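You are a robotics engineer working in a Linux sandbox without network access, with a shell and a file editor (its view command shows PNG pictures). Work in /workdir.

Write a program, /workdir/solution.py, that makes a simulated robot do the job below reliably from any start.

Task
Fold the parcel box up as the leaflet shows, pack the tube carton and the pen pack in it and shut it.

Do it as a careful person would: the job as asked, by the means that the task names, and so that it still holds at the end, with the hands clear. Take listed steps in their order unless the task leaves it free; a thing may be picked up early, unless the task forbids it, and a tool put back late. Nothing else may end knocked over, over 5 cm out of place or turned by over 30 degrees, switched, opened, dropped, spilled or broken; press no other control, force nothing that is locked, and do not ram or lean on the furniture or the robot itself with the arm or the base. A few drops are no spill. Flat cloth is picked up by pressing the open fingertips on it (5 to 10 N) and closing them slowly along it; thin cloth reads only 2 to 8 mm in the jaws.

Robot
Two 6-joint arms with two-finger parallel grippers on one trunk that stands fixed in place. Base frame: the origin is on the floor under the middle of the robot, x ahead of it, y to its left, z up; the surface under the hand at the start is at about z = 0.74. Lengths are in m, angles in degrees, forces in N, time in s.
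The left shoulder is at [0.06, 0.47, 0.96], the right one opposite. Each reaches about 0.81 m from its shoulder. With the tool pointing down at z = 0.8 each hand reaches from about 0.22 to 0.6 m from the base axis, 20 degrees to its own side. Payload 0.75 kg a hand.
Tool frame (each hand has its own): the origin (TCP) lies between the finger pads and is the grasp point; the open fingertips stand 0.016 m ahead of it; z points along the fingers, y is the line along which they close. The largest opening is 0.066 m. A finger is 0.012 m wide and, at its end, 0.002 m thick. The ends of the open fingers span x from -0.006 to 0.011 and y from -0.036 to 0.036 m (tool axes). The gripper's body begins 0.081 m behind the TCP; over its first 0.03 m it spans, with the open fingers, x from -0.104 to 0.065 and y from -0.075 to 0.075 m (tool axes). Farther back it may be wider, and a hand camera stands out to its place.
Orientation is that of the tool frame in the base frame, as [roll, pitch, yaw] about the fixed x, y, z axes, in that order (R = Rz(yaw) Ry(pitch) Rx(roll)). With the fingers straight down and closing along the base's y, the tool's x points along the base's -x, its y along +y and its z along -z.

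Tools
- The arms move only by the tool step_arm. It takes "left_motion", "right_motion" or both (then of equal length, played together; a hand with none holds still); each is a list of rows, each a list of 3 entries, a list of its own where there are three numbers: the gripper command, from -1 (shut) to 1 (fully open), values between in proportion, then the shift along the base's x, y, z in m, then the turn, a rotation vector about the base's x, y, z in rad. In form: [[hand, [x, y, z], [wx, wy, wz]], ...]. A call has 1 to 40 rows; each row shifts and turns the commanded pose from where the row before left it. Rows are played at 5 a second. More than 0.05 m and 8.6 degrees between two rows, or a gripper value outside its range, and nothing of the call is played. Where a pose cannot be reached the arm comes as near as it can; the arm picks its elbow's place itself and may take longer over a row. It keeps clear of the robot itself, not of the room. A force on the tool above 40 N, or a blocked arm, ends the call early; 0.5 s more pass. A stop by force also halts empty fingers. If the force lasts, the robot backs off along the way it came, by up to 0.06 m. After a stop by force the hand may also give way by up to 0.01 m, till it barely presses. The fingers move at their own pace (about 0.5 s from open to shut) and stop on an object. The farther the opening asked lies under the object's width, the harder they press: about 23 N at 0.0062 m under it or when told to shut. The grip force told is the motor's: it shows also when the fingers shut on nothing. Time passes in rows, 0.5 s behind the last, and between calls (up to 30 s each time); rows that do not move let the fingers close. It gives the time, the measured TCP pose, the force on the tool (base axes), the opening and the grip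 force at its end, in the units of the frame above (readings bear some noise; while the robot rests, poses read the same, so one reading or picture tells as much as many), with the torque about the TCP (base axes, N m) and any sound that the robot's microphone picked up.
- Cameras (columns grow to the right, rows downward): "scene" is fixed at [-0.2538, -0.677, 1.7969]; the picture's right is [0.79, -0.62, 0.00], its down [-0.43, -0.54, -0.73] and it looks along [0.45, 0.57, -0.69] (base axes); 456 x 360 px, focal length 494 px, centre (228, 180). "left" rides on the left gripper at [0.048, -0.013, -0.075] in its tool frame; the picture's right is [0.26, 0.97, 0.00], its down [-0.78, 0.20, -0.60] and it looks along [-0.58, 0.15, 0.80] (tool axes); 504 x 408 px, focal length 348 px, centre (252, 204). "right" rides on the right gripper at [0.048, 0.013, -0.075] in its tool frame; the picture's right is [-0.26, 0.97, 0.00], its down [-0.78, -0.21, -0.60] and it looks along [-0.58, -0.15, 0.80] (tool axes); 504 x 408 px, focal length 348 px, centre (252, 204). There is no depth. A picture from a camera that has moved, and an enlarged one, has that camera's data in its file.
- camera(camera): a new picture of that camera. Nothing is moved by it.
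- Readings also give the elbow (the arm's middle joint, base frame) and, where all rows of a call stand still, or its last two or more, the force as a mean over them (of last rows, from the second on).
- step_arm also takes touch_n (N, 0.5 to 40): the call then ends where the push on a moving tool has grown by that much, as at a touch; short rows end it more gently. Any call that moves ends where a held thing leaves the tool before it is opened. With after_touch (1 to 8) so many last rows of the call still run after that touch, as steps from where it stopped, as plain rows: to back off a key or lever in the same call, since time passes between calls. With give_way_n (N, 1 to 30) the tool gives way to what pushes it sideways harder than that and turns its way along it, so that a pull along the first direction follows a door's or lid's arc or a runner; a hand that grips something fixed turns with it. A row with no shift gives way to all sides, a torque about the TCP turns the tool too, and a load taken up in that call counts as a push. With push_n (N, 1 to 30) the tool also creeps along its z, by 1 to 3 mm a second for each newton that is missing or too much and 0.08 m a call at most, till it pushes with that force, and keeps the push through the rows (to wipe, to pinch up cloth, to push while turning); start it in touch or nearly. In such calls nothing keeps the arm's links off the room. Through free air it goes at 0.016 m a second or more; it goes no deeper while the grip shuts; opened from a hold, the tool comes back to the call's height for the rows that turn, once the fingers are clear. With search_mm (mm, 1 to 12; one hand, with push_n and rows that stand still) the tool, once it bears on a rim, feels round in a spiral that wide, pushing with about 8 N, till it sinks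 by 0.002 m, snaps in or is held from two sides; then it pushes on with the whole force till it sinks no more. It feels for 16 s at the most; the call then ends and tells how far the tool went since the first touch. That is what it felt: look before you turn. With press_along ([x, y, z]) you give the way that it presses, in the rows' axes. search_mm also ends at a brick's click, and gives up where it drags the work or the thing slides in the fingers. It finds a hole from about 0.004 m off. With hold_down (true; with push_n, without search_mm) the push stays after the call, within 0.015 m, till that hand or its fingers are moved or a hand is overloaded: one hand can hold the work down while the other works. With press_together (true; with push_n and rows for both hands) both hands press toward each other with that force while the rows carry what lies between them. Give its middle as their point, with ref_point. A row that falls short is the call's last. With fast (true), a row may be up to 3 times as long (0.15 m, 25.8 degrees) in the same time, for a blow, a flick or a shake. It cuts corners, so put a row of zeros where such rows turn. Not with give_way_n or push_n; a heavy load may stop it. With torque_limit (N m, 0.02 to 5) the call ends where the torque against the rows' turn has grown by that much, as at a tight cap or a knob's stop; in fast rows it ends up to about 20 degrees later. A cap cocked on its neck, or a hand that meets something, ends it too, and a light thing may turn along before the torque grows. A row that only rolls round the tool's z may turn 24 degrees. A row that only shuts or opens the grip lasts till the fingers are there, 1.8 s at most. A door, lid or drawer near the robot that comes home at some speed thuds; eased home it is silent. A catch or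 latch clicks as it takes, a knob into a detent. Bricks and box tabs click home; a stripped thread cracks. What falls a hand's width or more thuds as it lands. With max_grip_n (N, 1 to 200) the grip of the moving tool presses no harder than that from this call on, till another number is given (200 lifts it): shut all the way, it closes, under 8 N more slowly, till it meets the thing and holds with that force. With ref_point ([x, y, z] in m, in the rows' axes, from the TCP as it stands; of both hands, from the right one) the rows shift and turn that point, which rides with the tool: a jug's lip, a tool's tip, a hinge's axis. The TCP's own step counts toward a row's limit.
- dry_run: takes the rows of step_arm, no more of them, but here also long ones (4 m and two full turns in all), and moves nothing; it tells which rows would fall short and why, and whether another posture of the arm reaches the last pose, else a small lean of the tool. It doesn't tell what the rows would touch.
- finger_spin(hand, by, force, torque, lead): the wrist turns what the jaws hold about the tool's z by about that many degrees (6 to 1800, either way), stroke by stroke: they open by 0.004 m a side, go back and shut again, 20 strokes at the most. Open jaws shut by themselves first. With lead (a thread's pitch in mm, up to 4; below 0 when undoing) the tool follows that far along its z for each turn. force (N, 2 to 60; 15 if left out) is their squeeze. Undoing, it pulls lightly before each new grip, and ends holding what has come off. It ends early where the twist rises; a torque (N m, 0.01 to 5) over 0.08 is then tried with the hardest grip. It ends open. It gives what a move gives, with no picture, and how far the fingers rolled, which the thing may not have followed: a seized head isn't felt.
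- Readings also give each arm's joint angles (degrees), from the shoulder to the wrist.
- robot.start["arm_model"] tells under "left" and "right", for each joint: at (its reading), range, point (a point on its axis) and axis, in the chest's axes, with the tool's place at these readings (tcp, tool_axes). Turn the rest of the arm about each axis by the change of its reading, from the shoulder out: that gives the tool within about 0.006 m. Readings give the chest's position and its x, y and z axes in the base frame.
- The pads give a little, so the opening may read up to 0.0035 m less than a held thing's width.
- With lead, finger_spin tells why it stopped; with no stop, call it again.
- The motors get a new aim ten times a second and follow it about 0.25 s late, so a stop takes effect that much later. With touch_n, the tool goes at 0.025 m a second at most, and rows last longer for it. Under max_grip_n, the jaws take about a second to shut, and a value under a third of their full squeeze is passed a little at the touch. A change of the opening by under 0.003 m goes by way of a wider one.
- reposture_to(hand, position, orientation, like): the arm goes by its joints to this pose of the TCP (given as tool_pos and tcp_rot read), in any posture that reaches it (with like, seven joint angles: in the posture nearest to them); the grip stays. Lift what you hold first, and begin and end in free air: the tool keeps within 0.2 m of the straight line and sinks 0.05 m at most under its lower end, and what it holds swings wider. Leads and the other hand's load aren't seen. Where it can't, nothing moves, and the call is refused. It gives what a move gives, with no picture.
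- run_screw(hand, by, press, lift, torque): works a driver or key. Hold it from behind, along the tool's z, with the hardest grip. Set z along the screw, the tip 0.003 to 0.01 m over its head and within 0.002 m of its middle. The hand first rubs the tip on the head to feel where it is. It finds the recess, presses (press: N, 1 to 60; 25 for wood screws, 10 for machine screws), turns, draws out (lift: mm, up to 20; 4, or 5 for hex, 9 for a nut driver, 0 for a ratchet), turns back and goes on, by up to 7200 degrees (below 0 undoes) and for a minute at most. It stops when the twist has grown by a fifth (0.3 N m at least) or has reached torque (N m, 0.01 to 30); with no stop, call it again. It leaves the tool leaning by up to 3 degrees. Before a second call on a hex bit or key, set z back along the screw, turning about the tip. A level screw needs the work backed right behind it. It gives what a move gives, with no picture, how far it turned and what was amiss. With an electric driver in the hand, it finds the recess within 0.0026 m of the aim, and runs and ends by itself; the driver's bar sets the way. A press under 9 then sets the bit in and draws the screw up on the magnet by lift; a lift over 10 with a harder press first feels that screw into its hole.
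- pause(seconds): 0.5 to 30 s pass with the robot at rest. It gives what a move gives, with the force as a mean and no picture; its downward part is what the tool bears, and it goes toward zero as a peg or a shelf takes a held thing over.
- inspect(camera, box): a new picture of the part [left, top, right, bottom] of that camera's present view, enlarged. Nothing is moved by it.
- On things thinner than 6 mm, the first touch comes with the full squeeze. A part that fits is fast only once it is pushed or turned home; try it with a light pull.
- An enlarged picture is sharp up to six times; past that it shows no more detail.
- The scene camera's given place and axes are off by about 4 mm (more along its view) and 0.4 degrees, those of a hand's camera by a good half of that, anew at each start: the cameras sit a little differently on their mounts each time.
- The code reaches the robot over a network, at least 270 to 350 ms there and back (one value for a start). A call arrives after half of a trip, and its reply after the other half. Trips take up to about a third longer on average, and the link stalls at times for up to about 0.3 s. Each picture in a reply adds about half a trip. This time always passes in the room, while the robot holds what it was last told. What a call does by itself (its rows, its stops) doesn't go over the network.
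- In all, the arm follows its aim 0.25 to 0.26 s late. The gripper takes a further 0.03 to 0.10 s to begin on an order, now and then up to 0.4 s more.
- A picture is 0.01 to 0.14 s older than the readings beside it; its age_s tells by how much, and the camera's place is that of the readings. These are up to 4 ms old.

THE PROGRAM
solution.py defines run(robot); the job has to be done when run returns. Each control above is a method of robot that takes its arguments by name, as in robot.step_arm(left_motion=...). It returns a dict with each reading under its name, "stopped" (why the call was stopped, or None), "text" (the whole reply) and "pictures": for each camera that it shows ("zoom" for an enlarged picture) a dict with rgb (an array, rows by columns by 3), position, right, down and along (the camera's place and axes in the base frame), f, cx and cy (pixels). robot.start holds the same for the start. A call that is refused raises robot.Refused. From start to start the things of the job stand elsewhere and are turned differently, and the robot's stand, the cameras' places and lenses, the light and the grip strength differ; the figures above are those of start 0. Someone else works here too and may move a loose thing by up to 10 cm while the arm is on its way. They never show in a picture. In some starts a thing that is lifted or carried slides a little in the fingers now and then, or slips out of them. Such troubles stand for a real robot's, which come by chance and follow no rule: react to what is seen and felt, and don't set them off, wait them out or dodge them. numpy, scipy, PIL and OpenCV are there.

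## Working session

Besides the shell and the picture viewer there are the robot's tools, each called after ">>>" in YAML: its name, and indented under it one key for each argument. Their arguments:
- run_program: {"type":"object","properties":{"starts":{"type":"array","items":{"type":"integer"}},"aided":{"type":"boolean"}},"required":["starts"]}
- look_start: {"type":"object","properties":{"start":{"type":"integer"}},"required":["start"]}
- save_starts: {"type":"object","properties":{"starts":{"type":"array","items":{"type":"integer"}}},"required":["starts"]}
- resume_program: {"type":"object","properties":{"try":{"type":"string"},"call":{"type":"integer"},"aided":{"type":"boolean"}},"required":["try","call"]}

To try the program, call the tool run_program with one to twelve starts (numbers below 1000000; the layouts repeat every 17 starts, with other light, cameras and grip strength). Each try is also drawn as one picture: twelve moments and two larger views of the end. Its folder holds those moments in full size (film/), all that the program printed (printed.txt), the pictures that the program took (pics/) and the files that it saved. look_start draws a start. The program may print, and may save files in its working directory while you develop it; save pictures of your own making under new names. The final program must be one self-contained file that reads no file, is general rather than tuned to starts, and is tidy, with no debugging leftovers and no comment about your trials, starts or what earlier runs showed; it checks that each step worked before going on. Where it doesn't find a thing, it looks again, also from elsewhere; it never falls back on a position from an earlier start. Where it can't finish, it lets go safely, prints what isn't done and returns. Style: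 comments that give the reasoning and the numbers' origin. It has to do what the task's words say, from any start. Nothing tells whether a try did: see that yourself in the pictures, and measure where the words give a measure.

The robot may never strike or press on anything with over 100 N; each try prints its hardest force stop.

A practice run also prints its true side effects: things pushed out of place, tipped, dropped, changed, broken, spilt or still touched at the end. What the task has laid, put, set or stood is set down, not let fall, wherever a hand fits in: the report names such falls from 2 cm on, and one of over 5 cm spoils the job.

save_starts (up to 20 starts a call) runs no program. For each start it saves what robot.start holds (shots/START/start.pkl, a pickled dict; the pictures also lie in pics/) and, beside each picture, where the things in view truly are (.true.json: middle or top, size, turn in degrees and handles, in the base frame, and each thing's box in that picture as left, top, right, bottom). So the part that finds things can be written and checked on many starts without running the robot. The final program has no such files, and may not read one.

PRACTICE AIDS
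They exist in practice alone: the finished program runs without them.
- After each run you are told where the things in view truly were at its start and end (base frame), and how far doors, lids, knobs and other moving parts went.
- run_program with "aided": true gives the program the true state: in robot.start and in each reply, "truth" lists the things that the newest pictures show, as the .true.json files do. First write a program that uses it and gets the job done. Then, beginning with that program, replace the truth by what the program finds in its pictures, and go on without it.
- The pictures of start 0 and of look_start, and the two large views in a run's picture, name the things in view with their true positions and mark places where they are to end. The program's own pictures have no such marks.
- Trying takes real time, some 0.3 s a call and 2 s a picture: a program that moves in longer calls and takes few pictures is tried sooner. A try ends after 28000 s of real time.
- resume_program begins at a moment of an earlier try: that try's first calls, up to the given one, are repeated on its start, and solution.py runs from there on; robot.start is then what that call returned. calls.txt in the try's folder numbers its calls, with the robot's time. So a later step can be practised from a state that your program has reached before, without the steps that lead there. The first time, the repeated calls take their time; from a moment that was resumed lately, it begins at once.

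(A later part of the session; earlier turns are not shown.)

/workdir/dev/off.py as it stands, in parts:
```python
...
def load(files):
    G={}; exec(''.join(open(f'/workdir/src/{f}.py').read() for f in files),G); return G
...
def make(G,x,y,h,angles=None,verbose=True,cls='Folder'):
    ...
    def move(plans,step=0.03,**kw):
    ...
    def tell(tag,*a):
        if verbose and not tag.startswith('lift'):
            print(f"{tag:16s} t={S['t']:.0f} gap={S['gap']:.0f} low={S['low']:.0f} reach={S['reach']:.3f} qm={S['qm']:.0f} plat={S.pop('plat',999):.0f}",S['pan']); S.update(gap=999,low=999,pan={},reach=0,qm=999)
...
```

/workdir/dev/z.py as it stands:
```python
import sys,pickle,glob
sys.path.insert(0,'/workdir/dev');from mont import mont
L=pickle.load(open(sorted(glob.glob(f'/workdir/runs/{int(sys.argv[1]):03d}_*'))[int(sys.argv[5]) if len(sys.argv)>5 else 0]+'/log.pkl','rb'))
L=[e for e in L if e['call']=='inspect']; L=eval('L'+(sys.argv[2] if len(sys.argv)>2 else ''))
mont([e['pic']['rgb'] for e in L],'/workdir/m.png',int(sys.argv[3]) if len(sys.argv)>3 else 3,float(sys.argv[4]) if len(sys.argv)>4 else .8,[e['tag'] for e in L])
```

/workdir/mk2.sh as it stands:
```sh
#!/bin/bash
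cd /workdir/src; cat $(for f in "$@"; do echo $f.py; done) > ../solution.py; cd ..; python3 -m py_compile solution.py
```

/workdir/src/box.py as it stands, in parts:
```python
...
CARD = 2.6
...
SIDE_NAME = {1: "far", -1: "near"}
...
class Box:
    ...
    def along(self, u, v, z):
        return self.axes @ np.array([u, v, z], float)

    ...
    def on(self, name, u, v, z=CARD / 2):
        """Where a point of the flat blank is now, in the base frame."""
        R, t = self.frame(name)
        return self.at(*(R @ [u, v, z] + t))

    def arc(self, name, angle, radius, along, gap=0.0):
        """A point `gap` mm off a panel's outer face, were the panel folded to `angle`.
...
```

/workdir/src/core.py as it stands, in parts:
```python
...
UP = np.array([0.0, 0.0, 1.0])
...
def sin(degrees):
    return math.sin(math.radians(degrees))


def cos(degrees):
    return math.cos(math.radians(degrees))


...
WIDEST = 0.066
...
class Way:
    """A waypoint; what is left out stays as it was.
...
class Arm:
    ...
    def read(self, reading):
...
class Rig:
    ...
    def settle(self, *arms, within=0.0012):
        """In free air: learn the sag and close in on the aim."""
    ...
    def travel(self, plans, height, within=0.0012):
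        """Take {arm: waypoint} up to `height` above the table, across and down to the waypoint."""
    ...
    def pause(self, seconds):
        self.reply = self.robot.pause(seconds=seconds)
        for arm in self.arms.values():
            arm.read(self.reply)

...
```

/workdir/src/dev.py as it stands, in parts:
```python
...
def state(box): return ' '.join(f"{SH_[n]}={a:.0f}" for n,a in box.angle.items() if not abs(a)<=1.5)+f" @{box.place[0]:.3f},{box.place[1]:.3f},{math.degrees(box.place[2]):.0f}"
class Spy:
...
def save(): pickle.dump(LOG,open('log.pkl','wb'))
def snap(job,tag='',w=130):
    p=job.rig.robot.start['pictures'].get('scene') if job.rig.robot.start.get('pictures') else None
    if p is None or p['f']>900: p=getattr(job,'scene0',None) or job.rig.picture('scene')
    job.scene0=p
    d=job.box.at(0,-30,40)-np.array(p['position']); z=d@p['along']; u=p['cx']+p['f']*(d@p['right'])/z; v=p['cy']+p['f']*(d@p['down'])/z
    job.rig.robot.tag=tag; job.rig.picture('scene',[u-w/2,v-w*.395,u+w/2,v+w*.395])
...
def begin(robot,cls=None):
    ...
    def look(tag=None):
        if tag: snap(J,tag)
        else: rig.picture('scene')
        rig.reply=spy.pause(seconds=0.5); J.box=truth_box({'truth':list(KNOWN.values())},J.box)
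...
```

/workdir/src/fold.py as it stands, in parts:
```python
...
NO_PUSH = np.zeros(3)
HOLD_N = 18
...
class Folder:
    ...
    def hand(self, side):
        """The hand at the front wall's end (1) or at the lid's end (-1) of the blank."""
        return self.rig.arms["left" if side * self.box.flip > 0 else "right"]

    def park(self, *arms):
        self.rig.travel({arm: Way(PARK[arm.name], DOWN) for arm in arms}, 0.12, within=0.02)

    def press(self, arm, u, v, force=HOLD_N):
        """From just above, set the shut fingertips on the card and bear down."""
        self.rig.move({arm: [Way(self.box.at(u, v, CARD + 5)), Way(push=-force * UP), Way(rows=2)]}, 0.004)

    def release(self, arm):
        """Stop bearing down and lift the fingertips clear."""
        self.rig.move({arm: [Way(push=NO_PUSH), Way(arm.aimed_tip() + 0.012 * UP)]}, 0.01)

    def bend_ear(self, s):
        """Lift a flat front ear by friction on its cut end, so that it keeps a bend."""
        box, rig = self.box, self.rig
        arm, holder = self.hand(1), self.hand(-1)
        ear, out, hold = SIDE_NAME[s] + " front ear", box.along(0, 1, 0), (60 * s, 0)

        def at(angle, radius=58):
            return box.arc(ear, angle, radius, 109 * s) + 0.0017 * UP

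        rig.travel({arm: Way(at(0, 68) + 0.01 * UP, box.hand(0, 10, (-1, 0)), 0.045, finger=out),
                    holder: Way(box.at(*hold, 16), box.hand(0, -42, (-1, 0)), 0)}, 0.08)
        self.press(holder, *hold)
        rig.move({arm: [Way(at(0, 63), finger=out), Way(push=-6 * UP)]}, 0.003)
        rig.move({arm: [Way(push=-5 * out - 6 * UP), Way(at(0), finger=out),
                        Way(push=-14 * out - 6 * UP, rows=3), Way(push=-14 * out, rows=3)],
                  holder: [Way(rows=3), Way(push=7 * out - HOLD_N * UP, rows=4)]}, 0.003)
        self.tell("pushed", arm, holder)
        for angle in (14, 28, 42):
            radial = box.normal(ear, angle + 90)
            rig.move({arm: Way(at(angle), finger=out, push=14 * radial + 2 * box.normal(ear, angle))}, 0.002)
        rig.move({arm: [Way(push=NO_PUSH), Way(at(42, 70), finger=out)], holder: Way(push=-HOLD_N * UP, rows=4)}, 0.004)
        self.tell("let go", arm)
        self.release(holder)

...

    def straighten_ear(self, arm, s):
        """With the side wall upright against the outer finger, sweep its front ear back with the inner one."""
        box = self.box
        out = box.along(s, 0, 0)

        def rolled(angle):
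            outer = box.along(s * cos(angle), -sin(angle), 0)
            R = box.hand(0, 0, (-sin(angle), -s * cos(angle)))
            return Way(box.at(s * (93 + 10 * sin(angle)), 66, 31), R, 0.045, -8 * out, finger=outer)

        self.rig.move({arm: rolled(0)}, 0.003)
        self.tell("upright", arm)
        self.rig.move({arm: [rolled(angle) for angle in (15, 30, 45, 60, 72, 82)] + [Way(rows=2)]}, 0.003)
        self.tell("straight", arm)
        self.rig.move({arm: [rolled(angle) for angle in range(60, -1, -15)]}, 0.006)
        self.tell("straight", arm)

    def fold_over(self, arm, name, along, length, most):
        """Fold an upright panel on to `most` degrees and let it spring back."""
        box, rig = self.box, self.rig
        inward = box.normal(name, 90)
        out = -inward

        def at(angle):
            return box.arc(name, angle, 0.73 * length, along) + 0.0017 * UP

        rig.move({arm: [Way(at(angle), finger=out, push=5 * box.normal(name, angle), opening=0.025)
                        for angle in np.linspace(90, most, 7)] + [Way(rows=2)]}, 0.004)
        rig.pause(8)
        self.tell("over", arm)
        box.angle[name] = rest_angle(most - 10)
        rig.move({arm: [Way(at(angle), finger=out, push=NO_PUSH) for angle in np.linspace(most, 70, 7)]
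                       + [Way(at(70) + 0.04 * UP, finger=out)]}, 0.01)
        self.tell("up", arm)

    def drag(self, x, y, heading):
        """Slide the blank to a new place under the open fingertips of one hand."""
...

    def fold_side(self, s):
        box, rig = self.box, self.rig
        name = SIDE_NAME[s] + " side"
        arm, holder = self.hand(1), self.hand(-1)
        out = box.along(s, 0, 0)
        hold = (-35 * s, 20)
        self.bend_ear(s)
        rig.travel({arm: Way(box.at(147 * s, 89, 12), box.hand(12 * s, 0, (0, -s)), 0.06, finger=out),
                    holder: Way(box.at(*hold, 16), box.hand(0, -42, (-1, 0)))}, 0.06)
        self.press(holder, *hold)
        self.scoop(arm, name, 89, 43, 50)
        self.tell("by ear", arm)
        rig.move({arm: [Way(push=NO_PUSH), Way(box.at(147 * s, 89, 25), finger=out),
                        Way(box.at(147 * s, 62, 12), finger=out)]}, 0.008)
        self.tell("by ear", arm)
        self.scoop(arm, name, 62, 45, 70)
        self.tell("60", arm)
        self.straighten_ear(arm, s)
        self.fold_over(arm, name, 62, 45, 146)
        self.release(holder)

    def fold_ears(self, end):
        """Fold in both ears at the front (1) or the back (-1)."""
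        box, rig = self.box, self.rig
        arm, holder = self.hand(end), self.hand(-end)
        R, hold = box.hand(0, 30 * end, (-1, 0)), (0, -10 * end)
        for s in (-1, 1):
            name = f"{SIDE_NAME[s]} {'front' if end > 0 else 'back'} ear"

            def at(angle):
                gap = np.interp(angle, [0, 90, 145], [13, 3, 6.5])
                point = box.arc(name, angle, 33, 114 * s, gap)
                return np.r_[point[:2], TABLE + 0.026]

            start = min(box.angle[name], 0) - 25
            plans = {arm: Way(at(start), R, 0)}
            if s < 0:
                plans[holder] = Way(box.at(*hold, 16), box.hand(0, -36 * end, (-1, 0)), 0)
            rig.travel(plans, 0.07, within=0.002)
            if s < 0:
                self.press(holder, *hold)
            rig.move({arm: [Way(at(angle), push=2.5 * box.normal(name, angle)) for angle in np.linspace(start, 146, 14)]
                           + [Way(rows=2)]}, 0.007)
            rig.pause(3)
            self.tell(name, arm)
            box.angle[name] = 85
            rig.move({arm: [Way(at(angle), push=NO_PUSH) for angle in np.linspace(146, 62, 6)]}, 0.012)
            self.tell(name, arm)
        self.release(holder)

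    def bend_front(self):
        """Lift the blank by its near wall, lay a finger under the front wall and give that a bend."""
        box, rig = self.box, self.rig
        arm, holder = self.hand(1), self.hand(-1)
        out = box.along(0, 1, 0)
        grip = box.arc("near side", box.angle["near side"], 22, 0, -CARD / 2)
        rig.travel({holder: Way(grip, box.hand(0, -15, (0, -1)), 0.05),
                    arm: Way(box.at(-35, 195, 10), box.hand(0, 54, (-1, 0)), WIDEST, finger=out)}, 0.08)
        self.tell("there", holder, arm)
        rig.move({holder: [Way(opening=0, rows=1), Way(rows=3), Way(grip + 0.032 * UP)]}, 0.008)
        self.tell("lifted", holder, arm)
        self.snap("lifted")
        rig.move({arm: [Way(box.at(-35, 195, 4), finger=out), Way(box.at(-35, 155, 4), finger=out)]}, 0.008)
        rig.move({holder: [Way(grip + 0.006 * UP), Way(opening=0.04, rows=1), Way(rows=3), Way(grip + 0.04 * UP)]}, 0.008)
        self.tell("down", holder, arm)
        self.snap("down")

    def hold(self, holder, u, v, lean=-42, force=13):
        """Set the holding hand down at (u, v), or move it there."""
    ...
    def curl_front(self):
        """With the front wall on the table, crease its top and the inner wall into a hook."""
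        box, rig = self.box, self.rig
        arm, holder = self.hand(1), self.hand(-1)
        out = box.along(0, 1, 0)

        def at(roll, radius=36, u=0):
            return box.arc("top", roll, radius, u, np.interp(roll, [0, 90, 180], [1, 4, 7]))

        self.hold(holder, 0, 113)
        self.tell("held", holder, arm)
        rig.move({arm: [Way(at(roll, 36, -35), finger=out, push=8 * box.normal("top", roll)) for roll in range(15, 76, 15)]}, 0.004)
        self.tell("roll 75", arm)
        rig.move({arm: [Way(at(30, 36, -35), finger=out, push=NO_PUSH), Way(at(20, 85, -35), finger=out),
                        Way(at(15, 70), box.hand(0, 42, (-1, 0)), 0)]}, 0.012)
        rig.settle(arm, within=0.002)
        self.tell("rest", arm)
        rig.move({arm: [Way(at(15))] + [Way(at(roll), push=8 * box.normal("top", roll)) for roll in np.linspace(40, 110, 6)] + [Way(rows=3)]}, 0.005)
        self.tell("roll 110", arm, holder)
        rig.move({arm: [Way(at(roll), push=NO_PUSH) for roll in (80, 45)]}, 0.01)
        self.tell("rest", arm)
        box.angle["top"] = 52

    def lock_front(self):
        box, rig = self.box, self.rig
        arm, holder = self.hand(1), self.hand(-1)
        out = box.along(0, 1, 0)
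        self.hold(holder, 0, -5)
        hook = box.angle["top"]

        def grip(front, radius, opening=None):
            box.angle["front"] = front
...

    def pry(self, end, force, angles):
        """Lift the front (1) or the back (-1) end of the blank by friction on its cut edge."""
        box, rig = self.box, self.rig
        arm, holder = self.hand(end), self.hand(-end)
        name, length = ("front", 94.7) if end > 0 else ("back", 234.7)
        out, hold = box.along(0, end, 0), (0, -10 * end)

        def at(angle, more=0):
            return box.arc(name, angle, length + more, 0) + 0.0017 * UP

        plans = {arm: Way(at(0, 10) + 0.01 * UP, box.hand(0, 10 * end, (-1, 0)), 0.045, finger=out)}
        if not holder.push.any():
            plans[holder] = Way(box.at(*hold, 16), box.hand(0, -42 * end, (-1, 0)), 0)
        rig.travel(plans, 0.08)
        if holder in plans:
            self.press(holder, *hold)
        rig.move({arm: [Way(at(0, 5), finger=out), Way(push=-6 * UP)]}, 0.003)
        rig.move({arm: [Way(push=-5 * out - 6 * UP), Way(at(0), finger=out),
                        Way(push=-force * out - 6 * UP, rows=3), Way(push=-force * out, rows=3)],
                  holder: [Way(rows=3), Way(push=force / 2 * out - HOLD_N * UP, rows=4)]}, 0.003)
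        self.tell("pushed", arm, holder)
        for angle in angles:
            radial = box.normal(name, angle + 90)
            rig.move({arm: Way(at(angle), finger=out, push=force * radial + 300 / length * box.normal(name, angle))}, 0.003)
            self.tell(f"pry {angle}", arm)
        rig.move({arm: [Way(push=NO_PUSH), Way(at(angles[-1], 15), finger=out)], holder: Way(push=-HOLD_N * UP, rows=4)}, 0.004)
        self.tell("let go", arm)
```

```bash
cd /workdir; python3 - <<'E'
s=open('src/fold.py').read()
i=s.index("    def lock_front(self):"); j=s.index("    def pry(self")
new='''    def stand_side(self, s):
        """Push a side wall upright again; its crease's friction then keeps it nearly so."""
        box, rig = self.box, self.rig
        arm, name, out = self.hand(1), SIDE_NAME[s] + " side", box.along(s, 0, 0)

        def at(angle):
            return box.arc(name, angle, 33, 40) + 0.0017 * UP

        rig.travel({arm: Way(at(52), box.hand(0, 0, (0, -s)), 0.04, finger=out)}, 0.09, within=0.002)
        rig.move({arm: [Way(at(94), finger=out, push=5 * box.normal(name, 90)), Way(rows=3),
                        Way(at(65), finger=out, push=NO_PUSH)]}, 0.005)
        box.angle[name] = 84
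        self.tell("stood", arm)

    def lift_hook(self):
        """Grip the hook and raise it, so that the front wall keeps a bend and a finger fits under it."""
        box, rig = self.box, self.rig
        arm, hook = self.hand(1), box.angle["top"]

        def grip(front, radius, opening=None):
            box.angle["front"] = front
            lean = max(90 - hook - front, 0)
            return Way(box.arc("top", 90 - lean - front, radius, 0, -CARD / 2), box.hand(0, lean, (-1, 0)), opening)

        rig.travel({arm: grip(0, 65, 0.032)}, 0.09)
        rig.move({arm: [grip(0, 24), Way(opening=0, rows=1), Way(rows=3)] + [grip(front, 24) for front in (10, 20, 30, 40, 48, 56)]}, 0.006)
        self.tell("gripped", arm)
        rig.move({arm: [grip(40, 24), grip(24, 24), Way(opening=0.032, rows=1), Way(rows=3), grip(24, 70)]}, 0.01)
        self.tell("let go", arm)
        box.angle["front"] = 18

    def lock_front(self):
        box, rig = self.box, self.rig
        arm, holder = self.hand(1), self.hand(-1)
        out = box.along(0, 1, 0)
        hook = box.angle["top"]
        rig.move({arm: [Way(box.at(0, 185, 75)), Way(box.at(0, 180, 25), box.hand(0, 54, (-1, 0)), WIDEST, finger=out),
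                        Way(box.at(0, 140, 7), finger=out)]}, 0.012)
        rig.settle(arm)
        rig.move({arm: [Way(box.at(0, 117, 7), finger=out)]
                       + [Way(box.arc("front", front, 37, 0), finger=out, push=8 * box.normal("front", front))
                          for front in (25, 40, 55, 70, 83)]}, 0.004)
        self.tell("raised", arm, holder)

        def claw(front, roll, lean, squeeze):
            box.angle["front"], box.angle["top"] = front, min(roll - 4, 95)
            inner = roll - box.angle["top"]
            point, across = box.arc("inner", inner, 31, 0), box.along(0, cos(lean), -sin(lean))
            normal = box.normal("front", front)
            width = ((box.arc("front", front, 0, 0) - point) @ normal) / (across @ normal)
            push = (np.interp(roll, [hook, 100], [0, 7]) * box.normal("inner", inner)
                    + np.interp(roll, [hook, 100, 180], [8, 3, 11]) * normal)
            return Way(point + width * across, box.hand(0, lean, (-1, 0)), width - squeeze, push, finger=out)

        for front, roll, lean, squeeze in ((83, 42, 54, 0), (83, 60, 44, 0), (83, 80, 29, 0), (84, 100, 15, 0), (86, 112, 8, 0), (88, 125, 2, 0.001), (90, 140, -3, 0.002),
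                                           (90, 155, -6, 0.003), (90, 168, -6, 0.004), (90, 180, -6, 0.004)):
            if roll == 112:
                rig.move({holder: [Way(push=NO_PUSH), Way(box.at(0, -10, 14)), Way(box.at(0, -80, 70))]}, 0.015)
            rig.move({arm: claw(front, roll, lean, squeeze)}, 0.003)
            self.tell(f"roll {roll}", arm)
            if roll in (100, 140):
                self.snap(f"roll {roll}")
        self.snap("roll 180")
        rig.move({arm: [Way(opening=0, rows=1), Way(rows=5)]})
        self.tell("pinched", arm)
        box.angle["inner"] = 90
        rig.move({arm: [Way(opening=0.03, push=NO_PUSH), Way(rows=2), Way(box.at(0, 78, 70))]}, 0.01)
        self.tell("let go", arm)
        self.snap("let go")

'''
open('src/fold.py','w').write(s[:i]+new+s[j:])
E
cat > dev/t.py <<'E'
import sys;sys.path.insert(0,'dev')
from off import *
G=load(['core','box','fold'])
J=make(G,.362,.037,90,{'near side':80,'far side':80,'near front ear':85,'far front ear':85,'near back ear':85,'far back ear':85})
J.bend_front(); J.curl_front(); J.hold(J.hand(-1),0,-5); J.stand_side(1); J.lift_hook(); J.lock_front()
E
python3 dev/t.py
```

```text
there            t=6 gap=118 low=27 reach=0.501 qm=25 plat=19 {}
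down             t=14 gap=92 low=21 reach=0.499 qm=25 plat=19 {'R near side': (0, 0)}
held             t=23 gap=19 low=21 reach=0.566 qm=5 plat=53 {}
roll 75          t=27 gap=12 low=22 reach=0.302 qm=37 plat=81 {}
rest             t=31 gap=20 low=24 reach=0.319 qm=39 plat=81 {}
roll 110         t=36 gap=13 low=24 reach=0.347 qm=36 plat=116 {}
rest             t=38 gap=21 low=24 reach=0.342 qm=39 plat=116 {}
stood            t=55 gap=22 low=24 reach=0.566 qm=5 plat=116 {'L inner': (0, 16), 'L far side': (0, 0)}
gripped          t=68 gap=23 low=24 reach=0.559 qm=18 plat=116 {'L inner': (1, 24)}
let go           t=72 gap=49 low=24 reach=0.445 qm=39 plat=116 {'L inner': (0, 0)}
raised           t=81 gap=66 low=24 reach=0.387 qm=34 plat=116 {'L front': (0, 4), 'L top': (0, 8), 'L inner': (0, 44)}
roll 42          t=82 gap=72 low=24 reach=0.357 qm=38 plat=116 {'L front': (0, 0), 'L top': (1, 0), 'L inner': (0, 0)}
roll 60          t=84 gap=76 low=24 reach=0.368 qm=39 plat=116 {'L front': (0, 0), 'L top': (1, 0), 'L inner': (0, 0)}
roll 80          t=85 gap=65 low=24 reach=0.398 qm=40 plat=116 {'L front': (0, 0), 'L top': (4, 4), 'L inner': (0, 0)}
roll 100         t=87 gap=34 low=24 reach=0.434 qm=37 plat=116 {'L front': (0, 0), 'L top': (3, 8), 'L inner': (0, 0)}
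roll 112         t=91 gap=34 low=24 reach=0.471 qm=21 plat=116 {'L front': (0, 0), 'L top': (2, 12), 'L inner': (0, 8)}
roll 125         t=92 gap=85 low=87 reach=0.469 qm=31 plat=119 {'L front': (0, 0), 'L top': (2, 16), 'L inner': (0, 12)}
roll 140         t=94 gap=75 low=86 reach=0.482 qm=28 plat=118 {'L front': (0, 0), 'L top': (2, 20), 'L inner': (0, 20)}
roll 155         t=95 gap=72 low=80 reach=0.488 qm=27 plat=117 {'L front': (0, 0), 'L top': (1, 24), 'L inner': (0, 24)}
roll 168         t=96 gap=73 low=77 reach=0.486 qm=27 plat=116 {'L front': (0, 0), 'L top': (0, 28), 'L inner': (0, 28)}
roll 180         t=97 gap=77 low=76 reach=0.482 qm=27 plat=116 {'L front': (0, 0), 'L top': (1, 32), 'L inner': (0, 32)}
pinched          t=99 gap=77 low=77 reach=0.482 qm=27 plat=116 {'L front': (0, 0), 'L top': (0, 32), 'L inner': (0, 32)}
let go           t=102 gap=74 low=75 reach=0.488 qm=27 plat=116 {}
```

```bash
cd /workdir; python3 - <<'E'
s=open('src/fold.py').read()
s=s.replace("""        rig.move({arm: [Way(at(roll), push=NO_PUSH) for roll in (80, 45)]}, 0.01)
""","""        rig.move({arm: [Way(at(roll), push=NO_PUSH) for roll in (80, 45)] + [Way(box.at(0, 185, 28))]}, 0.01)
""")
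s=s.replace("np.linspace(start, 146, 14)","np.linspace(start, 143, 14)")
s=s.replace("rig.pause(8)","rig.pause(10)")
open('src/fold.py','w').write(s)
E
cat > src/x1.py <<'E'
def run(robot):
    J=begin(robot); rig=J.rig; arms=list(rig.arms.values())
    def see(tag): J.park(*arms); J.look(); print('==',rig.robot.n,tag,state(J.box))
    try:
        J.look()
        J.fold_side(-1); see('near')
        J.drag(.355,.07,math.pi/2); see('dragged')
        J.fold_side(1); see('far')
        J.fold_ears(1); J.fold_ears(-1); see('ears')
        J.drag(.362,.03,math.pi/2); see('dragged')
        J.bend_front(); J.look(); J.box.angle.update({'front':0,'top':0,'inner':0}); J.curl_front()
        J.hold(J.hand(-1),0,-5); J.stand_side(1); J.lift_hook(); J.release(J.hand(-1)); J.look(); print('==',rig.robot.n,state(J.box))
        J.hold(J.hand(-1),0,-5); J.lock_front()
    finally: save()
E
./mk2.sh core box fold dev x1
```

```text
(no output)
```

>>> resume_program:
  try: "026_start1"
  call: 22
  aided: true

```text
start 1: the program crashed; ended at 419 s after 127 calls; force stops 1, the hardest at 40 N; side effects: post box right side is still touched; picture: runs/045_start1/film.png
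truly, at the start (base frame, m): parcel box middle [0.424, 0.027, 0.741], turned 172.0 degrees; tube carton middle [0.349, 0.321, 0.749], turned -64.0 degrees; parcel box inside top [0.424, 0.025, 0.743], turned 172.0 degrees; pen pack middle [0.441, -0.358, 0.749], turned 44.0 degrees; parcel box right front ear middle [0.326, 0.148, 0.741], turned to -0.0 degrees (shut 90.0, open 0.0); parcel box inner wall middle [0.445, 0.181, 0.741], turned to 0.0 degrees (shut 90.0, open 0.0); parcel box wall top middle [0.442, 0.156, 0.741], turned to -0.0 degrees (shut 90.0, open 0.0); parcel box front wall middle [0.438, 0.13, 0.741], turned to -0.0 degrees (shut 90.0, open 0.0); parcel box right lid wing middle [0.294, -0.164, 0.741], turned to 0.0 degrees (shut 90.0, open 0.0); parcel box lid middle [0.398, -0.175, 0.741], turned to 0.0 degrees (shut 90.0, open 0.0); parcel box back wall middle [0.411, -0.077, 0.741], turned to -0.0 degrees (shut 90.0, open 0.0); parcel box left front ear middle [0.552, 0.117, 0.741], turned to -0.0 degrees (shut 90.0, open 0.0); parcel box lid flap middle [0.385, -0.269, 0.741], turned to 0.0 degrees (shut 90.0, open 0.0); parcel box left lid wing middle [0.501, -0.191, 0.741], turned to 0.0 degrees (shut 90.0, open 0.0); parcel box left side middle [0.538, 0.012, 0.741], turned to 0.0 degrees (shut 90.0, open 0.0); parcel box left back ear middle [0.524, -0.091, 0.741], turned to 0.0 degrees (shut 90.0, open 0.0)
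truly, at the end (base frame, m): parcel box middle [0.366, 0.045, 0.762], turned 180.0 degrees; tube carton middle [0.401, 0.518, 0.749], turned 1.0 degrees; parcel box inside top [0.366, 0.043, 0.763], turned 180.0 degrees; pen pack middle [0.441, -0.358, 0.749], turned 44.0 degrees; parcel box right side middle [0.275, 0.045, 0.798], turned to 81.1 degrees (shut 90.0, open 0.0); parcel box inner wall middle [0.366, 0.201, 0.762], turned to -0.0 degrees (shut 90.0, open 0.0); parcel box wall top middle [0.366, 0.175, 0.762], turned to -0.0 degrees (shut 90.0, open 0.0); parcel box front wall middle [0.366, 0.149, 0.762], turned to 0.1 degrees (shut 90.0, open 0.0); parcel box right back ear middle [0.301, -0.035, 0.798], turned to 84.8 degrees (shut 90.0, open 0.0); parcel box right front ear middle [0.304, 0.125, 0.798], turned to 85.9 degrees (shut 90.0, open 0.0); parcel box back wall middle [0.366, -0.059, 0.762], turned to -0.7 degrees (shut 90.0, open 0.0); parcel box left front ear middle [0.48, 0.151, 0.752], turned to 14.0 degrees (shut 90.0, open 0.0); parcel box right lid wing middle [0.262, -0.161, 0.776], turned to 0.0 degrees (shut 90.0, open 0.0); parcel box left side middle [0.479, 0.045, 0.745], turned to 0.3 degrees (shut 90.0, open 0.0); parcel box lid middle [0.365, -0.158, 0.761], turned to -0.1 degrees (shut 90.0, open 0.0); parcel box left back ear middle [0.478, -0.059, 0.745], turned to 0.2 degrees (shut 90.0, open 0.0)
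truly, parts that move: parcel box right front ear turns from 90 (shut) to 0 (open) degrees: -0 at the start, -31.6 to 149.3 on the way, 85.9 at the end; parcel box inner wall turns from 90 (shut) to 0 (open) degrees: 0 at the start, 0 to 0 on the way, -0 at the end; parcel box wall top turns from 90 (shut) to 0 (open) degrees: -0 at the start, -0 to -0 on the way, -0 at the end; parcel box front wall turns from 90 (shut) to 0 (open) degrees: -0 at the start, -0 to 0.2 on the way, 0.1 at the end; parcel box right lid wing turns from 90 (shut) to 0 (open) degrees: 0 at the start, 0 to 0 on the way, 0 at the end; parcel box lid turns from 90 (shut) to 0 (open) degrees: 0 at the start, -0.1 to 0 on the way, -0.1 at the end; parcel box back wall turns from 90 (shut) to 0 (open) degrees: -0 at the start, -0.9 to 0.1 on the way, -0.7 at the end; parcel box left front ear turns from 90 (shut) to 0 (open) degrees: -0 at the start, -0 to 33 on the way, 14 at the end
8,90 l [50.5 54.4 22.3] F[ 1.4 -2.2 -1.3] w25.5
70 up FFE=14 NS=82 NFE=-6 @0.359,0.078,90 l [98.2 54.  77.9] F[ 0.5 -0.4 -1.4] w25.5
== 75 far FFE=14 NS=82 NFE=-6 @0.359,0.077,90
82 near front ear FFE=14 NS=75 NFE=149 @0.359,0.077,90 l [-70.3  54.1  23.6] F[-0.5  0.8  1.6] w0.0
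83 near front ear FFE=14 NS=75 NFE=86 @0.359,0.077,90 l [-70.8  99.   25.7] F[ 1.9 -0.6 -2.2] w0.0
88 far front ear FFE=14 NS=75 NFE=86 @0.359,0.077,90 l [110.   54.1  24.2] F[-2.2  1.2  0.6] w0.0
89 far front ear FFE=14 NS=75 NFE=86 @0.359,0.077,90 l [111.1 103.3  25.5] F[ 3.8 -0.2 -2.4] w0.0
95 near back ear FFE=14 NS=74 NFE=86 NBE=148 @0.359,0.077,90 r [-74.2 -53.   26.5] F[-0.6 -1.7  1.5] w0.0
96 near back ear FFE=14 NS=74 NFE=86 NBE=85 @0.359,0.077,90 r [ -69.7 -100.    25.7] F[ 0.7  2.  -2.6] w0.0
102 far back ear FFE=14 NS=74 NFE=86 NBE=85 @0.359,0.077,90 r [108.4 -52.7  27.1] F[-3.  -2.2  0.6] w0.0
103 far back ear FFE=14 NS=74 NFE=86 NBE=85 @0.359,0.077,90 r [ 112.  -100.    27.9] F[ 4.9  4.  -2.6] w0.0
== 108 ears FFE=14 NS=74 NFE=86 NBE=85 @0.359,0.077,90
113 on FFE=14 NS=74 NFE=86 NBE=85 @0.359,0.077,90 l [-0.7 39.4  5.1] F[-0.4  0.3 16.6] w59.7
114 dragged FFE=14 NS=74 NFE=86 NBE=85 @0.366,0.043,90 l [-0.1 30.2  5.4] F[-3.   6.4 15.4] w59.0
== 119 dragged FFE=14 NS=74 NFE=86 NBE=85 @0.367,0.042,90
123 there FFE=14 NS=74 NFE=86 NBE=85 @0.367,0.042,90 r [-97.2  -0.3  19.6] F[ 1.4  3.2 -1.7] w49.8 l [-37.5 176.9  35.3] F[ 2.  -0.8 -2.2] w65.5
124 lifted FFE=14 NS=82 NFE=86 NBE=85 @0.366,0.044,90 r [-95.4  -0.2  53.1] F[ 0.2 -0.3 -2.7] w1.7 l [-36.7 174.9  35.5] F[ 1.3 -0.3 -2.3] w65.5
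Traceback (most recent call last):
  File "solution.py", line 836, in run
    J.bend_front(); J.look(); J.box.angle.update({'front':0,'top':0,'inner':0}); J.curl_front()
    ~~~~~~~~~~~~^^
  File "solution.py", line 624, in bend_front
    rig.move({arm: [Way(box.at(-35, 195, 4), finger=out), Way(box.at(-35, 155, 4), finger=out)]}, 0.008)
    ~~~~~~~~^^^^^^^^^^^^^^^^^^^^^^^^^^^^^^^^^^^^^^^^^^^^^^^^^^^^^^^^^^^^^^^^^^^^^^^^^^^^^^^^^^^^^^^^^^^^
  File "solution.py", line 281, in move
    raise Trouble(why)
<run_path>.Trouble: stopped in row 7 (left hand): the force on the tool passed its limit at 40 N (the readings are from after the stop); the commanded pose is now the measured one
```

```bash
cd /workdir; head -24 runs/045_start1/printed.txt | cut -c1-220; grep -n "" runs/045_start1/calls.txt | sed -n '60,72p' | cut -c1-160
```

```text
9 pushed  @0.411,0.071,85 l [-107.9  112.9    6.1] F[-2.9 17.9  8.5] w47.8 r [-60.1  -1.2   5.7] F[ -1.3 -10.6  21.8] w0.0
13 let go NFE=19 @0.411,0.071,85 l [-109.3  110.1   52.6] F[ 2.3 -1.7 -2.1] w45.6
20 by ear NS=22 NFE=42 @0.416,0.071,83 l [-98.7  88.   26.4] F[-7.5 -0.6 -5.6] w61.3
21 by ear NS=7 NFE=20 @0.416,0.071,83 l [-124.9   60.4   14.7] F[-1.   0.7  0.4] w60.2
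22 60 NS=52 NFE=20 @0.417,0.071,83 l [-87.4  61.3  38.3] F[-8.2  3.6  2.5] w61.3
23 upright NS=85 NFE=20 @0.417,0.071,83 l [-72.3  61.2  30.8] F[-7.2  0.9  3.2] w45.4
24 straight NS=85 NFE=-32 @0.417,0.071,83 l [-100.1   83.7   31.5] F[ 0.2 -4.4 -2. ] w45.1
25 straight NS=88 NFE=-7 @0.417,0.071,83 l [-70.   67.2  31.2] F[-5.5  3.2  1.8] w45.1
27 over NS=138 NFE=-11 NBE=-8 @0.418,0.071,83 l [-63.   60.   18.1] F[-6.1  3.5  8.9] w25.3
28 up NS=82 NFE=-6 @0.418,0.071,82 l [-101.3   55.7   70.4] F[ 0.8  0.1 -2.1] w24.6
== 33 near NS=82 NFE=-6 @0.417,0.071,83
38 on NS=82 NFE=-6 @0.417,0.070,83 l [-2.  39.4  5. ] F[ 2.1 -0.1 13.6] w59.6
39 dragged NS=82 NFE=-6 @0.362,0.072,88 l [-11.2  39.1   5.4] F[ 1.7 -0.6  0.6] w59.6
== 44 dragged NS=82 NFE=-6 @0.362,0.072,88
51 pushed NS=82 NFE=-6 @0.362,0.072,88 l [110.7 114.3   5.8] F[-5.8 16.2  4.9] w47.6 r [61.8  1.6  5.4] F[-0.1 -8.7 22.7] w0.0
55 let go FFE=12 NS=82 NFE=-6 @0.362,0.072,88 l [109.1 109.5  48. ] F[ 4.  -1.8 -1.9] w45.5
62 by ear FFE=15 NS=82 NFE=-6 @0.360,0.076,89 l [80.1 72.3 34. ] F[ 3.9 -2.9 -0.4] w60.6
63 by ear FFE=15 NS=82 NFE=-6 @0.360,0.076,89 l [121.4  54.5  25.5] F[-5.7  2.9 -0.2] w60.6
64 60 FFE=14 NS=82 NFE=-6 @0.359,0.077,90 l [73.  46.3 43.4] F[ 4.9 -3.  -1. ] w60.6
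65 upright FFE=14 NS=82 NFE=-6 @0.359,0.077,90 l [59.  47.7 31.2] F[ 3.3 -2.9 -1.6] w45.4
66 straight FFE=14 NS=82 NFE=-6 @0.359,0.078,90 l [90.  67.5 33. ] F[-3.2  3.   0.9] w45.4
67 straight FFE=14 NS=82 NFE=-6 @0.359,0.078,90 l [60.9 46.9 34.7] F[-2.3  1.6  0.4] w45.4
69 over FFE=14 NS=82 NFE=-6 @0.359,0.078,90 l [50.5 54.4 22.3] F[ 1.4 -2.2 -1.3] w25.5
70 up FFE=14 NS=82 NFE=-6 @0.359,0.078,90 l [98.2 54.  77.9] F[ 0.5 -0.4 -1.4] w25.5
60:60 169.1 s step_arm
61:61 172.4 s step_arm
62:62 174.2 s step_arm
63:63 180.3 s step_arm
64:64 181.6 s step_arm
65:65 181.9 s camera
66:66 183.4 s pause
67:67 190.5 s step_arm
68:68 191.8 s step_arm
69:69 193.0 s step_arm
70:70 194.3 s step_arm
71:71 197.2 s step_arm
72:72 199.3 s step_arm
```

```bash
cd /workdir; cat dev/lg.py; python3 dev/lg.py 45 8 22; python3 dev/lg.py 45 50 64
```

```text
import sys,pickle,glob,numpy as np
np.set_printoptions(precision=1,suppress=True,linewidth=200)
L=pickle.load(open(sorted(glob.glob(f'/workdir/runs/{int(sys.argv[1]):03d}_*'))[int(sys.argv[4]) if len(sys.argv)>4 else 0]+'/log.pkl','rb'))
for e in L[int(sys.argv[2])-1:int(sys.argv[3])]:
    r=e['read']; T={t['name']:t for t in e['truth'] or []}; b=T.get('parcel box')
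    print(e['n'],e['call'][:5],r['time'],*[f"{n[0]} {np.array(r[n+'_tool_pos'])*1e3} F{np.array(r[n+'_ft_force'])} w{r[n+'_grip_width']*1e3:.1f}" for n in('left','right')],b and b['centre'],r.get('stopped') or '')
8 step_ 71.6 l [314.9 201.3 761.3] F[-1.4  3.5 11.1] w45.5 r [354.7  63.4 757.1] F[ 0.1 -0.9 20.1] w0.0 [0.411, 0.071, 0.741] 
9 step_ 74.4 l [314.3 195.4 761.9] F[-1.3 18.1  8.5] w47.8 r [354.8  63.4 757.2] F[ -2.2 -10.4  21.8] w0.0 [0.411, 0.071, 0.741] 
10 step_ 76.9 l [313.9 194.6 775.1] F[-0.7 13.5 -1.1] w47.3 r [354.9  63.3 757.2] F[ -2.3 -12.1  23.4] w0.0 [0.411, 0.071, 0.741] 
11 step_ 79.4 l [313.6 190.2 788.5] F[ 0.  13.5  3.2] w47.2 r [355.   63.3 757.2] F[ -3.6 -11.5  22.7] w0.0 [0.411, 0.071, 0.741] 
12 step_ 81.9 l [312.7 180.8 802.6] F[ 0.1 10.9  6.4] w46.9 r [355.1  63.3 757.2] F[ -3.3 -12.   22.5] w0.0 [0.411, 0.071, 0.741] 
13 step_ 84.4 l [312.3 192.4 808.6] F[ 2.1 -1.9 -2.1] w45.6 r [355.1  63.5 757.1] F[-3.3 -4.6 25.1] w0.0 [0.411, 0.071, 0.741] 
14 step_ 86.6 l [312.1 192.7 808.7] F[ 2.4 -2.4 -2.2] w45.6 r [354.1  62.1 771.1] F[ 2.6  2.1 -2.5] w0.0 [0.411, 0.072, 0.741] 
15 step_ 92.0 l [297.8 171.4 774.3] F[-0.3 -0.1  0.5] w60.2 r [455.5  74.5 770.5] F[-1.2 -0.9  1.4] w0.0 [0.411, 0.072, 0.741] 
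16 step_ 93.3 l [298.7 170.9 773.7] F[-1.  2.  0.] w60.2 r [445.1  72.  760.4] F[ 0.5  0.7 -1.1] w0.0 [0.411, 0.072, 0.741] 
17 step_ 94.6 l [299.  170.8 773.7] F[-0.1  2.2  1.1] w60.2 r [450.1  71.9 764. ] F[-1.3 -1.1  0.1] w0.0 [0.411, 0.072, 0.741] 
18 step_ 95.8 l [299.2 170.8 773.8] F[-0.7  1.4  0.9] w60.2 r [453.5  75.1 768.8] F[ 0.1  0.  -0.3] w0.0 [0.411, 0.072, 0.741] 
19 step_ 98.7 l [299.5 170.5 773.7] F[-1.2  0.9  0.9] w60.2 r [453.1  73.6 756.4] F[-5.7 -5.9 22.2] w0.0 [0.411, 0.072, 0.741] 
20 step_ 104.4 l [325.2 171.6 781.2] F[-7.5  0.3 -5.6] w61.3 r [458.1  71.  756.4] F[ 0.7 -0.6 19.7] w0.0 [0.416, 0.071, 0.741] 
21 step_ 107.2 l [295.9 147.7 769.4] F[-0.9  0.8  0.4] w60.2 r [458.2  71.1 756.3] F[-2.  -3.5 22.8] w0.0 [0.416, 0.071, 0.741] 
22 step_ 114.1 l [334.1 143.6 793. ] F[-7.7  4.6  2.5] w61.3 r [459.2  70.7 756.3] F[-0.2 -0.4 21.7] w0.0 [0.417, 0.071, 0.741] 
50 step_ 199.3 l [477.4 190.5 761.3] F[-9.5  6.9 20.7] w45.9 r [428.   57.7 756.5] F[-0.7  1.  18.8] w0.0 [0.362, 0.072, 0.741] 
51 step_ 202.2 l [477.2 184.9 761.8] F[-5.2 16.4  4.9] w47.6 r [427.9  57.7 756.6] F[-0.4 -8.7 22.7] w0.0 [0.362, 0.072, 0.741] 
52 step_ 204.7 l [478.6 183.7 770. ] F[ 2.4 12.9 -0.8] w47.6 r [428.2  57.4 756.7] F[-0.2 -8.4 22.3] w0.0 [0.362, 0.072, 0.741] 
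53 step_ 207.2 l [478.5 180.6 782.6] F[ 1.7 12.6  1.2] w47.2 r [428.5  57.  756.9] F[-0.7 -7.4 22.4] w0.0 [0.362, 0.072, 0.741] 
54 step_ 209.6 l [478.3 175.2 793.7] F[ 1.8 11.1  2.7] w46.9 r [428.5  57.  756.9] F[-0.3 -9.3 20.2] w0.0 [0.362, 0.072, 0.741] 
55 step_ 212.1 l [475.1 179.9 804. ] F[ 3.9 -1.9 -1.9] w45.5 r [428.5  57.1 756.9] F[-1.7 -2.5 20.1] w0.0 [0.362, 0.072, 0.741] 
56 step_ 214.4 l [474.9 180.1 804.3] F[ 3.9 -1.4 -2. ] w45.5 r [426.8  56.5 773.6] F[ 4.1  2.7 -2.8] w0.0 [0.362, 0.072, 0.741] 
57 step_ 219.3 l [486.1 157.7 769.6] F[-0.5 -0.2  0.6] w60.6 r [333.8  84.3 776.1] F[-1.6 -2.4  2.6] w0.0 [0.362, 0.072, 0.741] 
58 step_ 220.7 l [484.2 155.6 768.5] F[ 0.4  0.3 -1.9] w60.6 r [331.9  79.8 767.3] F[-0.5  0.7  0.6] w0.0 [0.362, 0.072, 0.741] 
59 step_ 221.9 l [485.3 154.8 773.8] F[ 1.8 -1.  -2.4] w60.6 r [333.8  81.6 768.5] F[-3.2 -1.5  0.6] w0.0 [0.362, 0.072, 0.741] 
60 step_ 223.2 l [485.6 154.7 774.3] F[ 0.3 -0.2 -2.6] w60.6 r [333.4  82.8 767.6] F[0.  1.  2.1] w0.0 [0.362, 0.072, 0.741] 
61 step_ 226.0 l [485.5 154.1 775.6] F[ 3.5 -2.2 -2.3] w60.6 r [332.4  83.1 757.2] F[-2.8 -6.8 26.1] w0.0 [0.363, 0.073, 0.741] 
62 step_ 231.8 l [444.4 145.8 789.9] F[ 3.8 -3.  -0.4] w60.6 r [328.9  85.2 757.1] F[-3.8 -5.5 25.8] w0.0 [0.36, 0.076, 0.741] 
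63 step_ 234.7 l [485.  127.7 781.4] F[-5.6  3.  -0.2] w60.6 r [329.   85.3 757. ] F[-3.3 -5.9 27.6] w0.0 [0.36, 0.076, 0.741] 
64 step_ 241.6 l [435.  122.2 799.4] F[ 4.9 -3.  -1. ] w60.6 r [327.7  86.3 757.1] F[-4.9 -5.9 26.8] w0.0 [0.359, 0.077, 0.741] 
```

```bash
cd /workdir; python3 dev/lg.py 45 122 127; python3 dev/z.py 45 "[-1:]" 1 1.6
```

```text
122 step_ 411.0 l [339.2 231.6 787.8] F[-0.4 -0.3 -1.3] w65.5 r [276.5  33.8 773.6] F[ 1.7  3.8 -0.8] w49.8 [0.367, 0.042, 0.741] 
123 step_ 412.3 l [335.5 232.6 786.2] F[ 2.  -0.8 -2.2] w65.5 r [275.2  34.4 773.6] F[ 1.4  3.2 -1.7] w49.8 [0.367, 0.042, 0.741] 
124 step_ 415.1 l [335.3 232.6 786.4] F[ 1.3 -0.3 -2.3] w65.5 r [276.   36.5 807.2] F[ 0.2 -0.3 -2.7] w1.7 [0.366, 0.044, 0.761] 
125 camer 415.1 l [335.3 232.6 786.4] F[ 1.3 -0.3 -2.3] w65.5 r [276.   36.5 807.2] F[ 0.2 -0.3 -2.7] w1.7 [0.366, 0.044, 0.761] 
126 inspe 415.1 l [335.3 232.6 786.4] F[ 1.3 -0.3 -2.3] w65.5 r [276.   36.5 807.2] F[ 0.2 -0.3 -2.7] w1.7 [0.366, 0.045, 0.761] 
127 step_ 418.6 l [343.  207.6 780.6] F[-0.4 -0.4  2. ] w65.4 r [276.7  37.1 808.7] F[-0.2  1.3 -1.4] w1.7 [0.366, 0.045, 0.762] stopped in row 7 (left hand): the force on the tool passed its limit at 40 N (the readings are from after the stop); the commanded pose is now the measured one
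```

View /workdir/m.png

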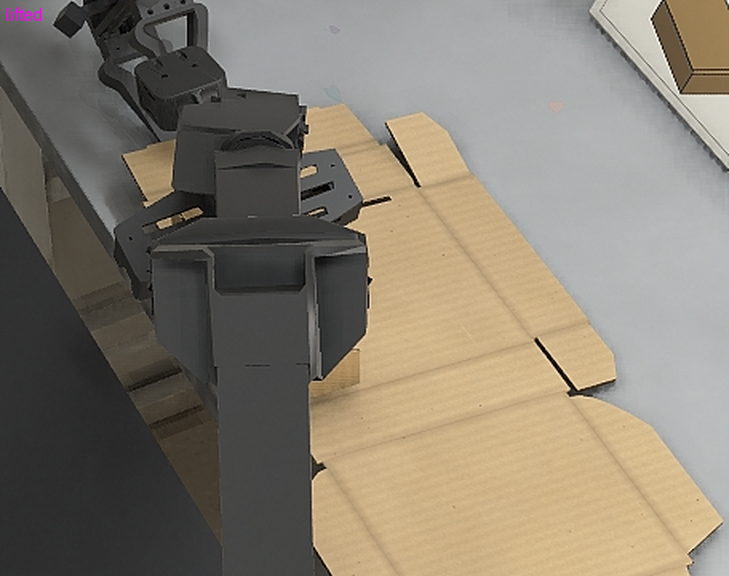

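```bash
cd /workdir
python3 - <<'E'
s=open('src/fold.py').read()
i=s.index("    def bend_ear(self, s):"); j=s.index("    def straighten_ear")
new='''    def grip_ear(self, s):
        """Prise up a front ear by friction on its cut end, and grip it once it stands."""
        box, rig = self.box, self.rig
        arm, holder = self.hand(1), self.hand(-1)
        ear, out, hold = SIDE_NAME[s] + " front ear", box.along(0, 1, 0), (60 * s, 0)

        def at(angle, radius=58):
            return box.arc(ear, angle, radius, 109 * s) + 0.0017 * UP

        rig.travel({arm: Way(at(0, 68) + 0.01 * UP, box.hand(0, 10, (-1, 0)), 0.045, finger=out),
                    holder: Way(box.at(*hold, 16), box.hand(0, -42, (-1, 0)), 0)}, 0.08)
        self.press(holder, *hold)
        rig.move({arm: [Way(at(0, 63), finger=out), Way(push=-6 * UP)]}, 0.003)
        rig.move({arm: [Way(push=-5 * out - 6 * UP), Way(at(0), finger=out),
                        Way(push=-14 * out - 6 * UP, rows=3), Way(push=-14 * out, rows=3)],
                  holder: [Way(rows=3), Way(push=7 * out - HOLD_N * UP, rows=4)]}, 0.003)
        self.tell("pushed", arm, holder)
        rig.move({arm: [Way(at(angle), finger=out, push=force * box.normal(ear, angle + 90) + 2.5 * box.normal(ear, angle))
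                        for angle, force in ((14, 14), (28, 12), (40, 7))]}, 0.002)
        self.tell("prised", arm)
        box.angle[ear] = 88
        rig.move({arm: [Way(box.on(ear, 109 * s, 120), box.hand(0, 0, (-1, 0)), push=-2 * out),
                        Way(opening=0, push=NO_PUSH, rows=1), Way(rows=3)],
                  holder: Way(push=-HOLD_N * UP, rows=4)}, 0.004)
        self.tell("gripped", arm)

    def pull_side(self, s):
        """Pull a side wall up by its gripped ear, which pivots between the pads."""
        box, rig = self.box, self.rig
        arm, holder = self.hand(1), self.hand(-1)
        name, ear = SIDE_NAME[s] + " side", SIDE_NAME[s] + " front ear"

        def at(angle, force):
            box.angle[name] = angle
            return Way(box.on(ear, 109 * s, 120), push=force * box.normal(name, angle + 67))

        rig.move({arm: [at(angle, 7) for angle in (10, 25, 40, 55, 70, 82)],
                  holder: Way(push=box.along(4 * s, 0, -HOLD_N), rows=4)}, 0.004)
        self.tell("pulled", arm, holder)
        rig.move({arm: [at(60, 0), at(45, 0), Way(opening=0.045, rows=1), Way(rows=2), Way(box.at(80 * s, 85, 75))],
                  holder: Way(push=-HOLD_N * UP, rows=4)}, 0.008)
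        self.tell("let go", arm)
        box.angle[name], box.angle[ear] = 42, 45

'''
s=s[:i]+new+s[j:]
i=s.index("    def fold_side(self, s):"); j=s.index("    def fold_ears")
new='''    def fold_side(self, s):
        box, rig = self.box, self.rig
        name = SIDE_NAME[s] + " side"
        arm, holder = self.hand(1), self.hand(-1)
        out = box.along(s, 0, 0)
        self.grip_ear(s)
        self.pull_side(s)
        self.hold(holder, -20 * s, 20, force=HOLD_N)
        rig.travel({arm: Way(box.at(143 * s, 60, 16), box.hand(0, 0, (0, -s)), 0.05, finger=out)}, 0.075, within=0.002)
        rig.move({arm: [Way(box.arc(name, angle, 45, 60) - 0.012 * UP, finger=out, push=-force * out)
                        for angle, force in ((45, 1), (60, 4), (75, 7))]}, 0.005)
        self.tell("75", arm)
        self.straighten_ear(arm, s)
        self.fold_over(arm, name, 62, 45, 146)
        self.release(holder)

'''
s=s[:i]+new+s[j:]
s=s.replace("for angle in (15, 30, 45, 60, 72, 82)] + [Way(rows=2)]}, 0.003)","for angle in (15, 30, 45, 60, 75, 92)] + [Way(rows=2)]}, 0.003)")
s=s.replace("[Way(box.at(-35, 195, 4), finger=out), Way(box.at(-35, 155, 4), finger=out)]","[Way(box.at(-35, 195, 8), finger=out), Way(box.at(-35, 157, 8), finger=out)]")
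s=s.replace("Way(grip + 0.032 * UP)]","Way(grip + 0.036 * UP)]")
open('src/fold.py','w').write(s)
E
cat > dev/t.py <<'E'
import sys;sys.path.insert(0,'dev')
from off import *
G=load(['core','box','fold'])
J=make(G,.411,.071,85,{})
J.fold_side(-1); J.park(*J.rig.arms.values()); J.box.place[:]=(.36,.05,np.pi/2); J.fold_side(1)
E
python3 dev/t.py; ./mk2.sh core box fold dev x1
```

```text
pushed           t=14 gap=61 low=24 reach=0.492 qm=19 plat=65 {}
prised           t=20 gap=50 low=24 reach=0.359 qm=43 plat=66 {}
gripped          t=23 gap=10 low=24 reach=0.492 qm=19 plat=73 {'L near front ear': (0, 0)}
pulled           t=27 gap=7 low=24 reach=0.492 qm=19 plat=76 {'L near side': (0, 0), 'L near front ear': (0, 0)}
let go           t=30 gap=8 low=24 reach=0.492 qm=19 plat=99 {'L near front ear': (0, 0)}
75               t=45 gap=8 low=24 reach=0.552 qm=8 plat=43 {'L near side': (0, 0)}
upright          t=47 gap=9 low=24 reach=0.436 qm=36 plat=86 {}
straight         t=52 gap=3 low=24 reach=0.434 qm=37 plat=73 {'L near front ear': (0, 20)}
straight         t=56 gap=3 low=24 reach=0.436 qm=36 plat=73 {'L near front ear': (0, 0)}
over             t=70 gap=9 low=24 reach=0.451 qm=33 plat=86 {}
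up               t=73 gap=9 low=24 reach=0.451 qm=33 plat=75 {'L near side': (0, 0)}
pushed           t=98 gap=26 low=24 reach=0.553 qm=8 plat=100 {}
prised           t=103 gap=50 low=24 reach=0.497 qm=25 plat=174 {}
gripped          t=106 gap=10 low=24 reach=0.533 qm=14 plat=174 {'L far front ear': (0, 0)}
pulled           t=110 gap=7 low=24 reach=0.531 qm=14 plat=168 {'L far side': (0, 0), 'L far front ear': (0, 0), 'R far back ear': (0, 106)}
let go           t=114 gap=8 low=24 reach=0.523 qm=14 plat=172 {'L far front ear': (0, 0)}
75               t=127 gap=21 low=24 reach=0.556 qm=14 plat=94 {'L far side': (0, 0)}
upright          t=129 gap=21 low=24 reach=0.522 qm=23 plat=94 {}
straight         t=134 gap=24 low=24 reach=0.523 qm=22 plat=94 {'L far front ear': (0, 20)}
straight         t=138 gap=24 low=24 reach=0.521 qm=23 plat=94 {'L far front ear': (0, 0)}
over             t=153 gap=18 low=24 reach=0.523 qm=23 plat=94 {}
up               t=156 gap=18 low=24 reach=0.535 qm=21 plat=94 {'L far side': (0, 0)}
```

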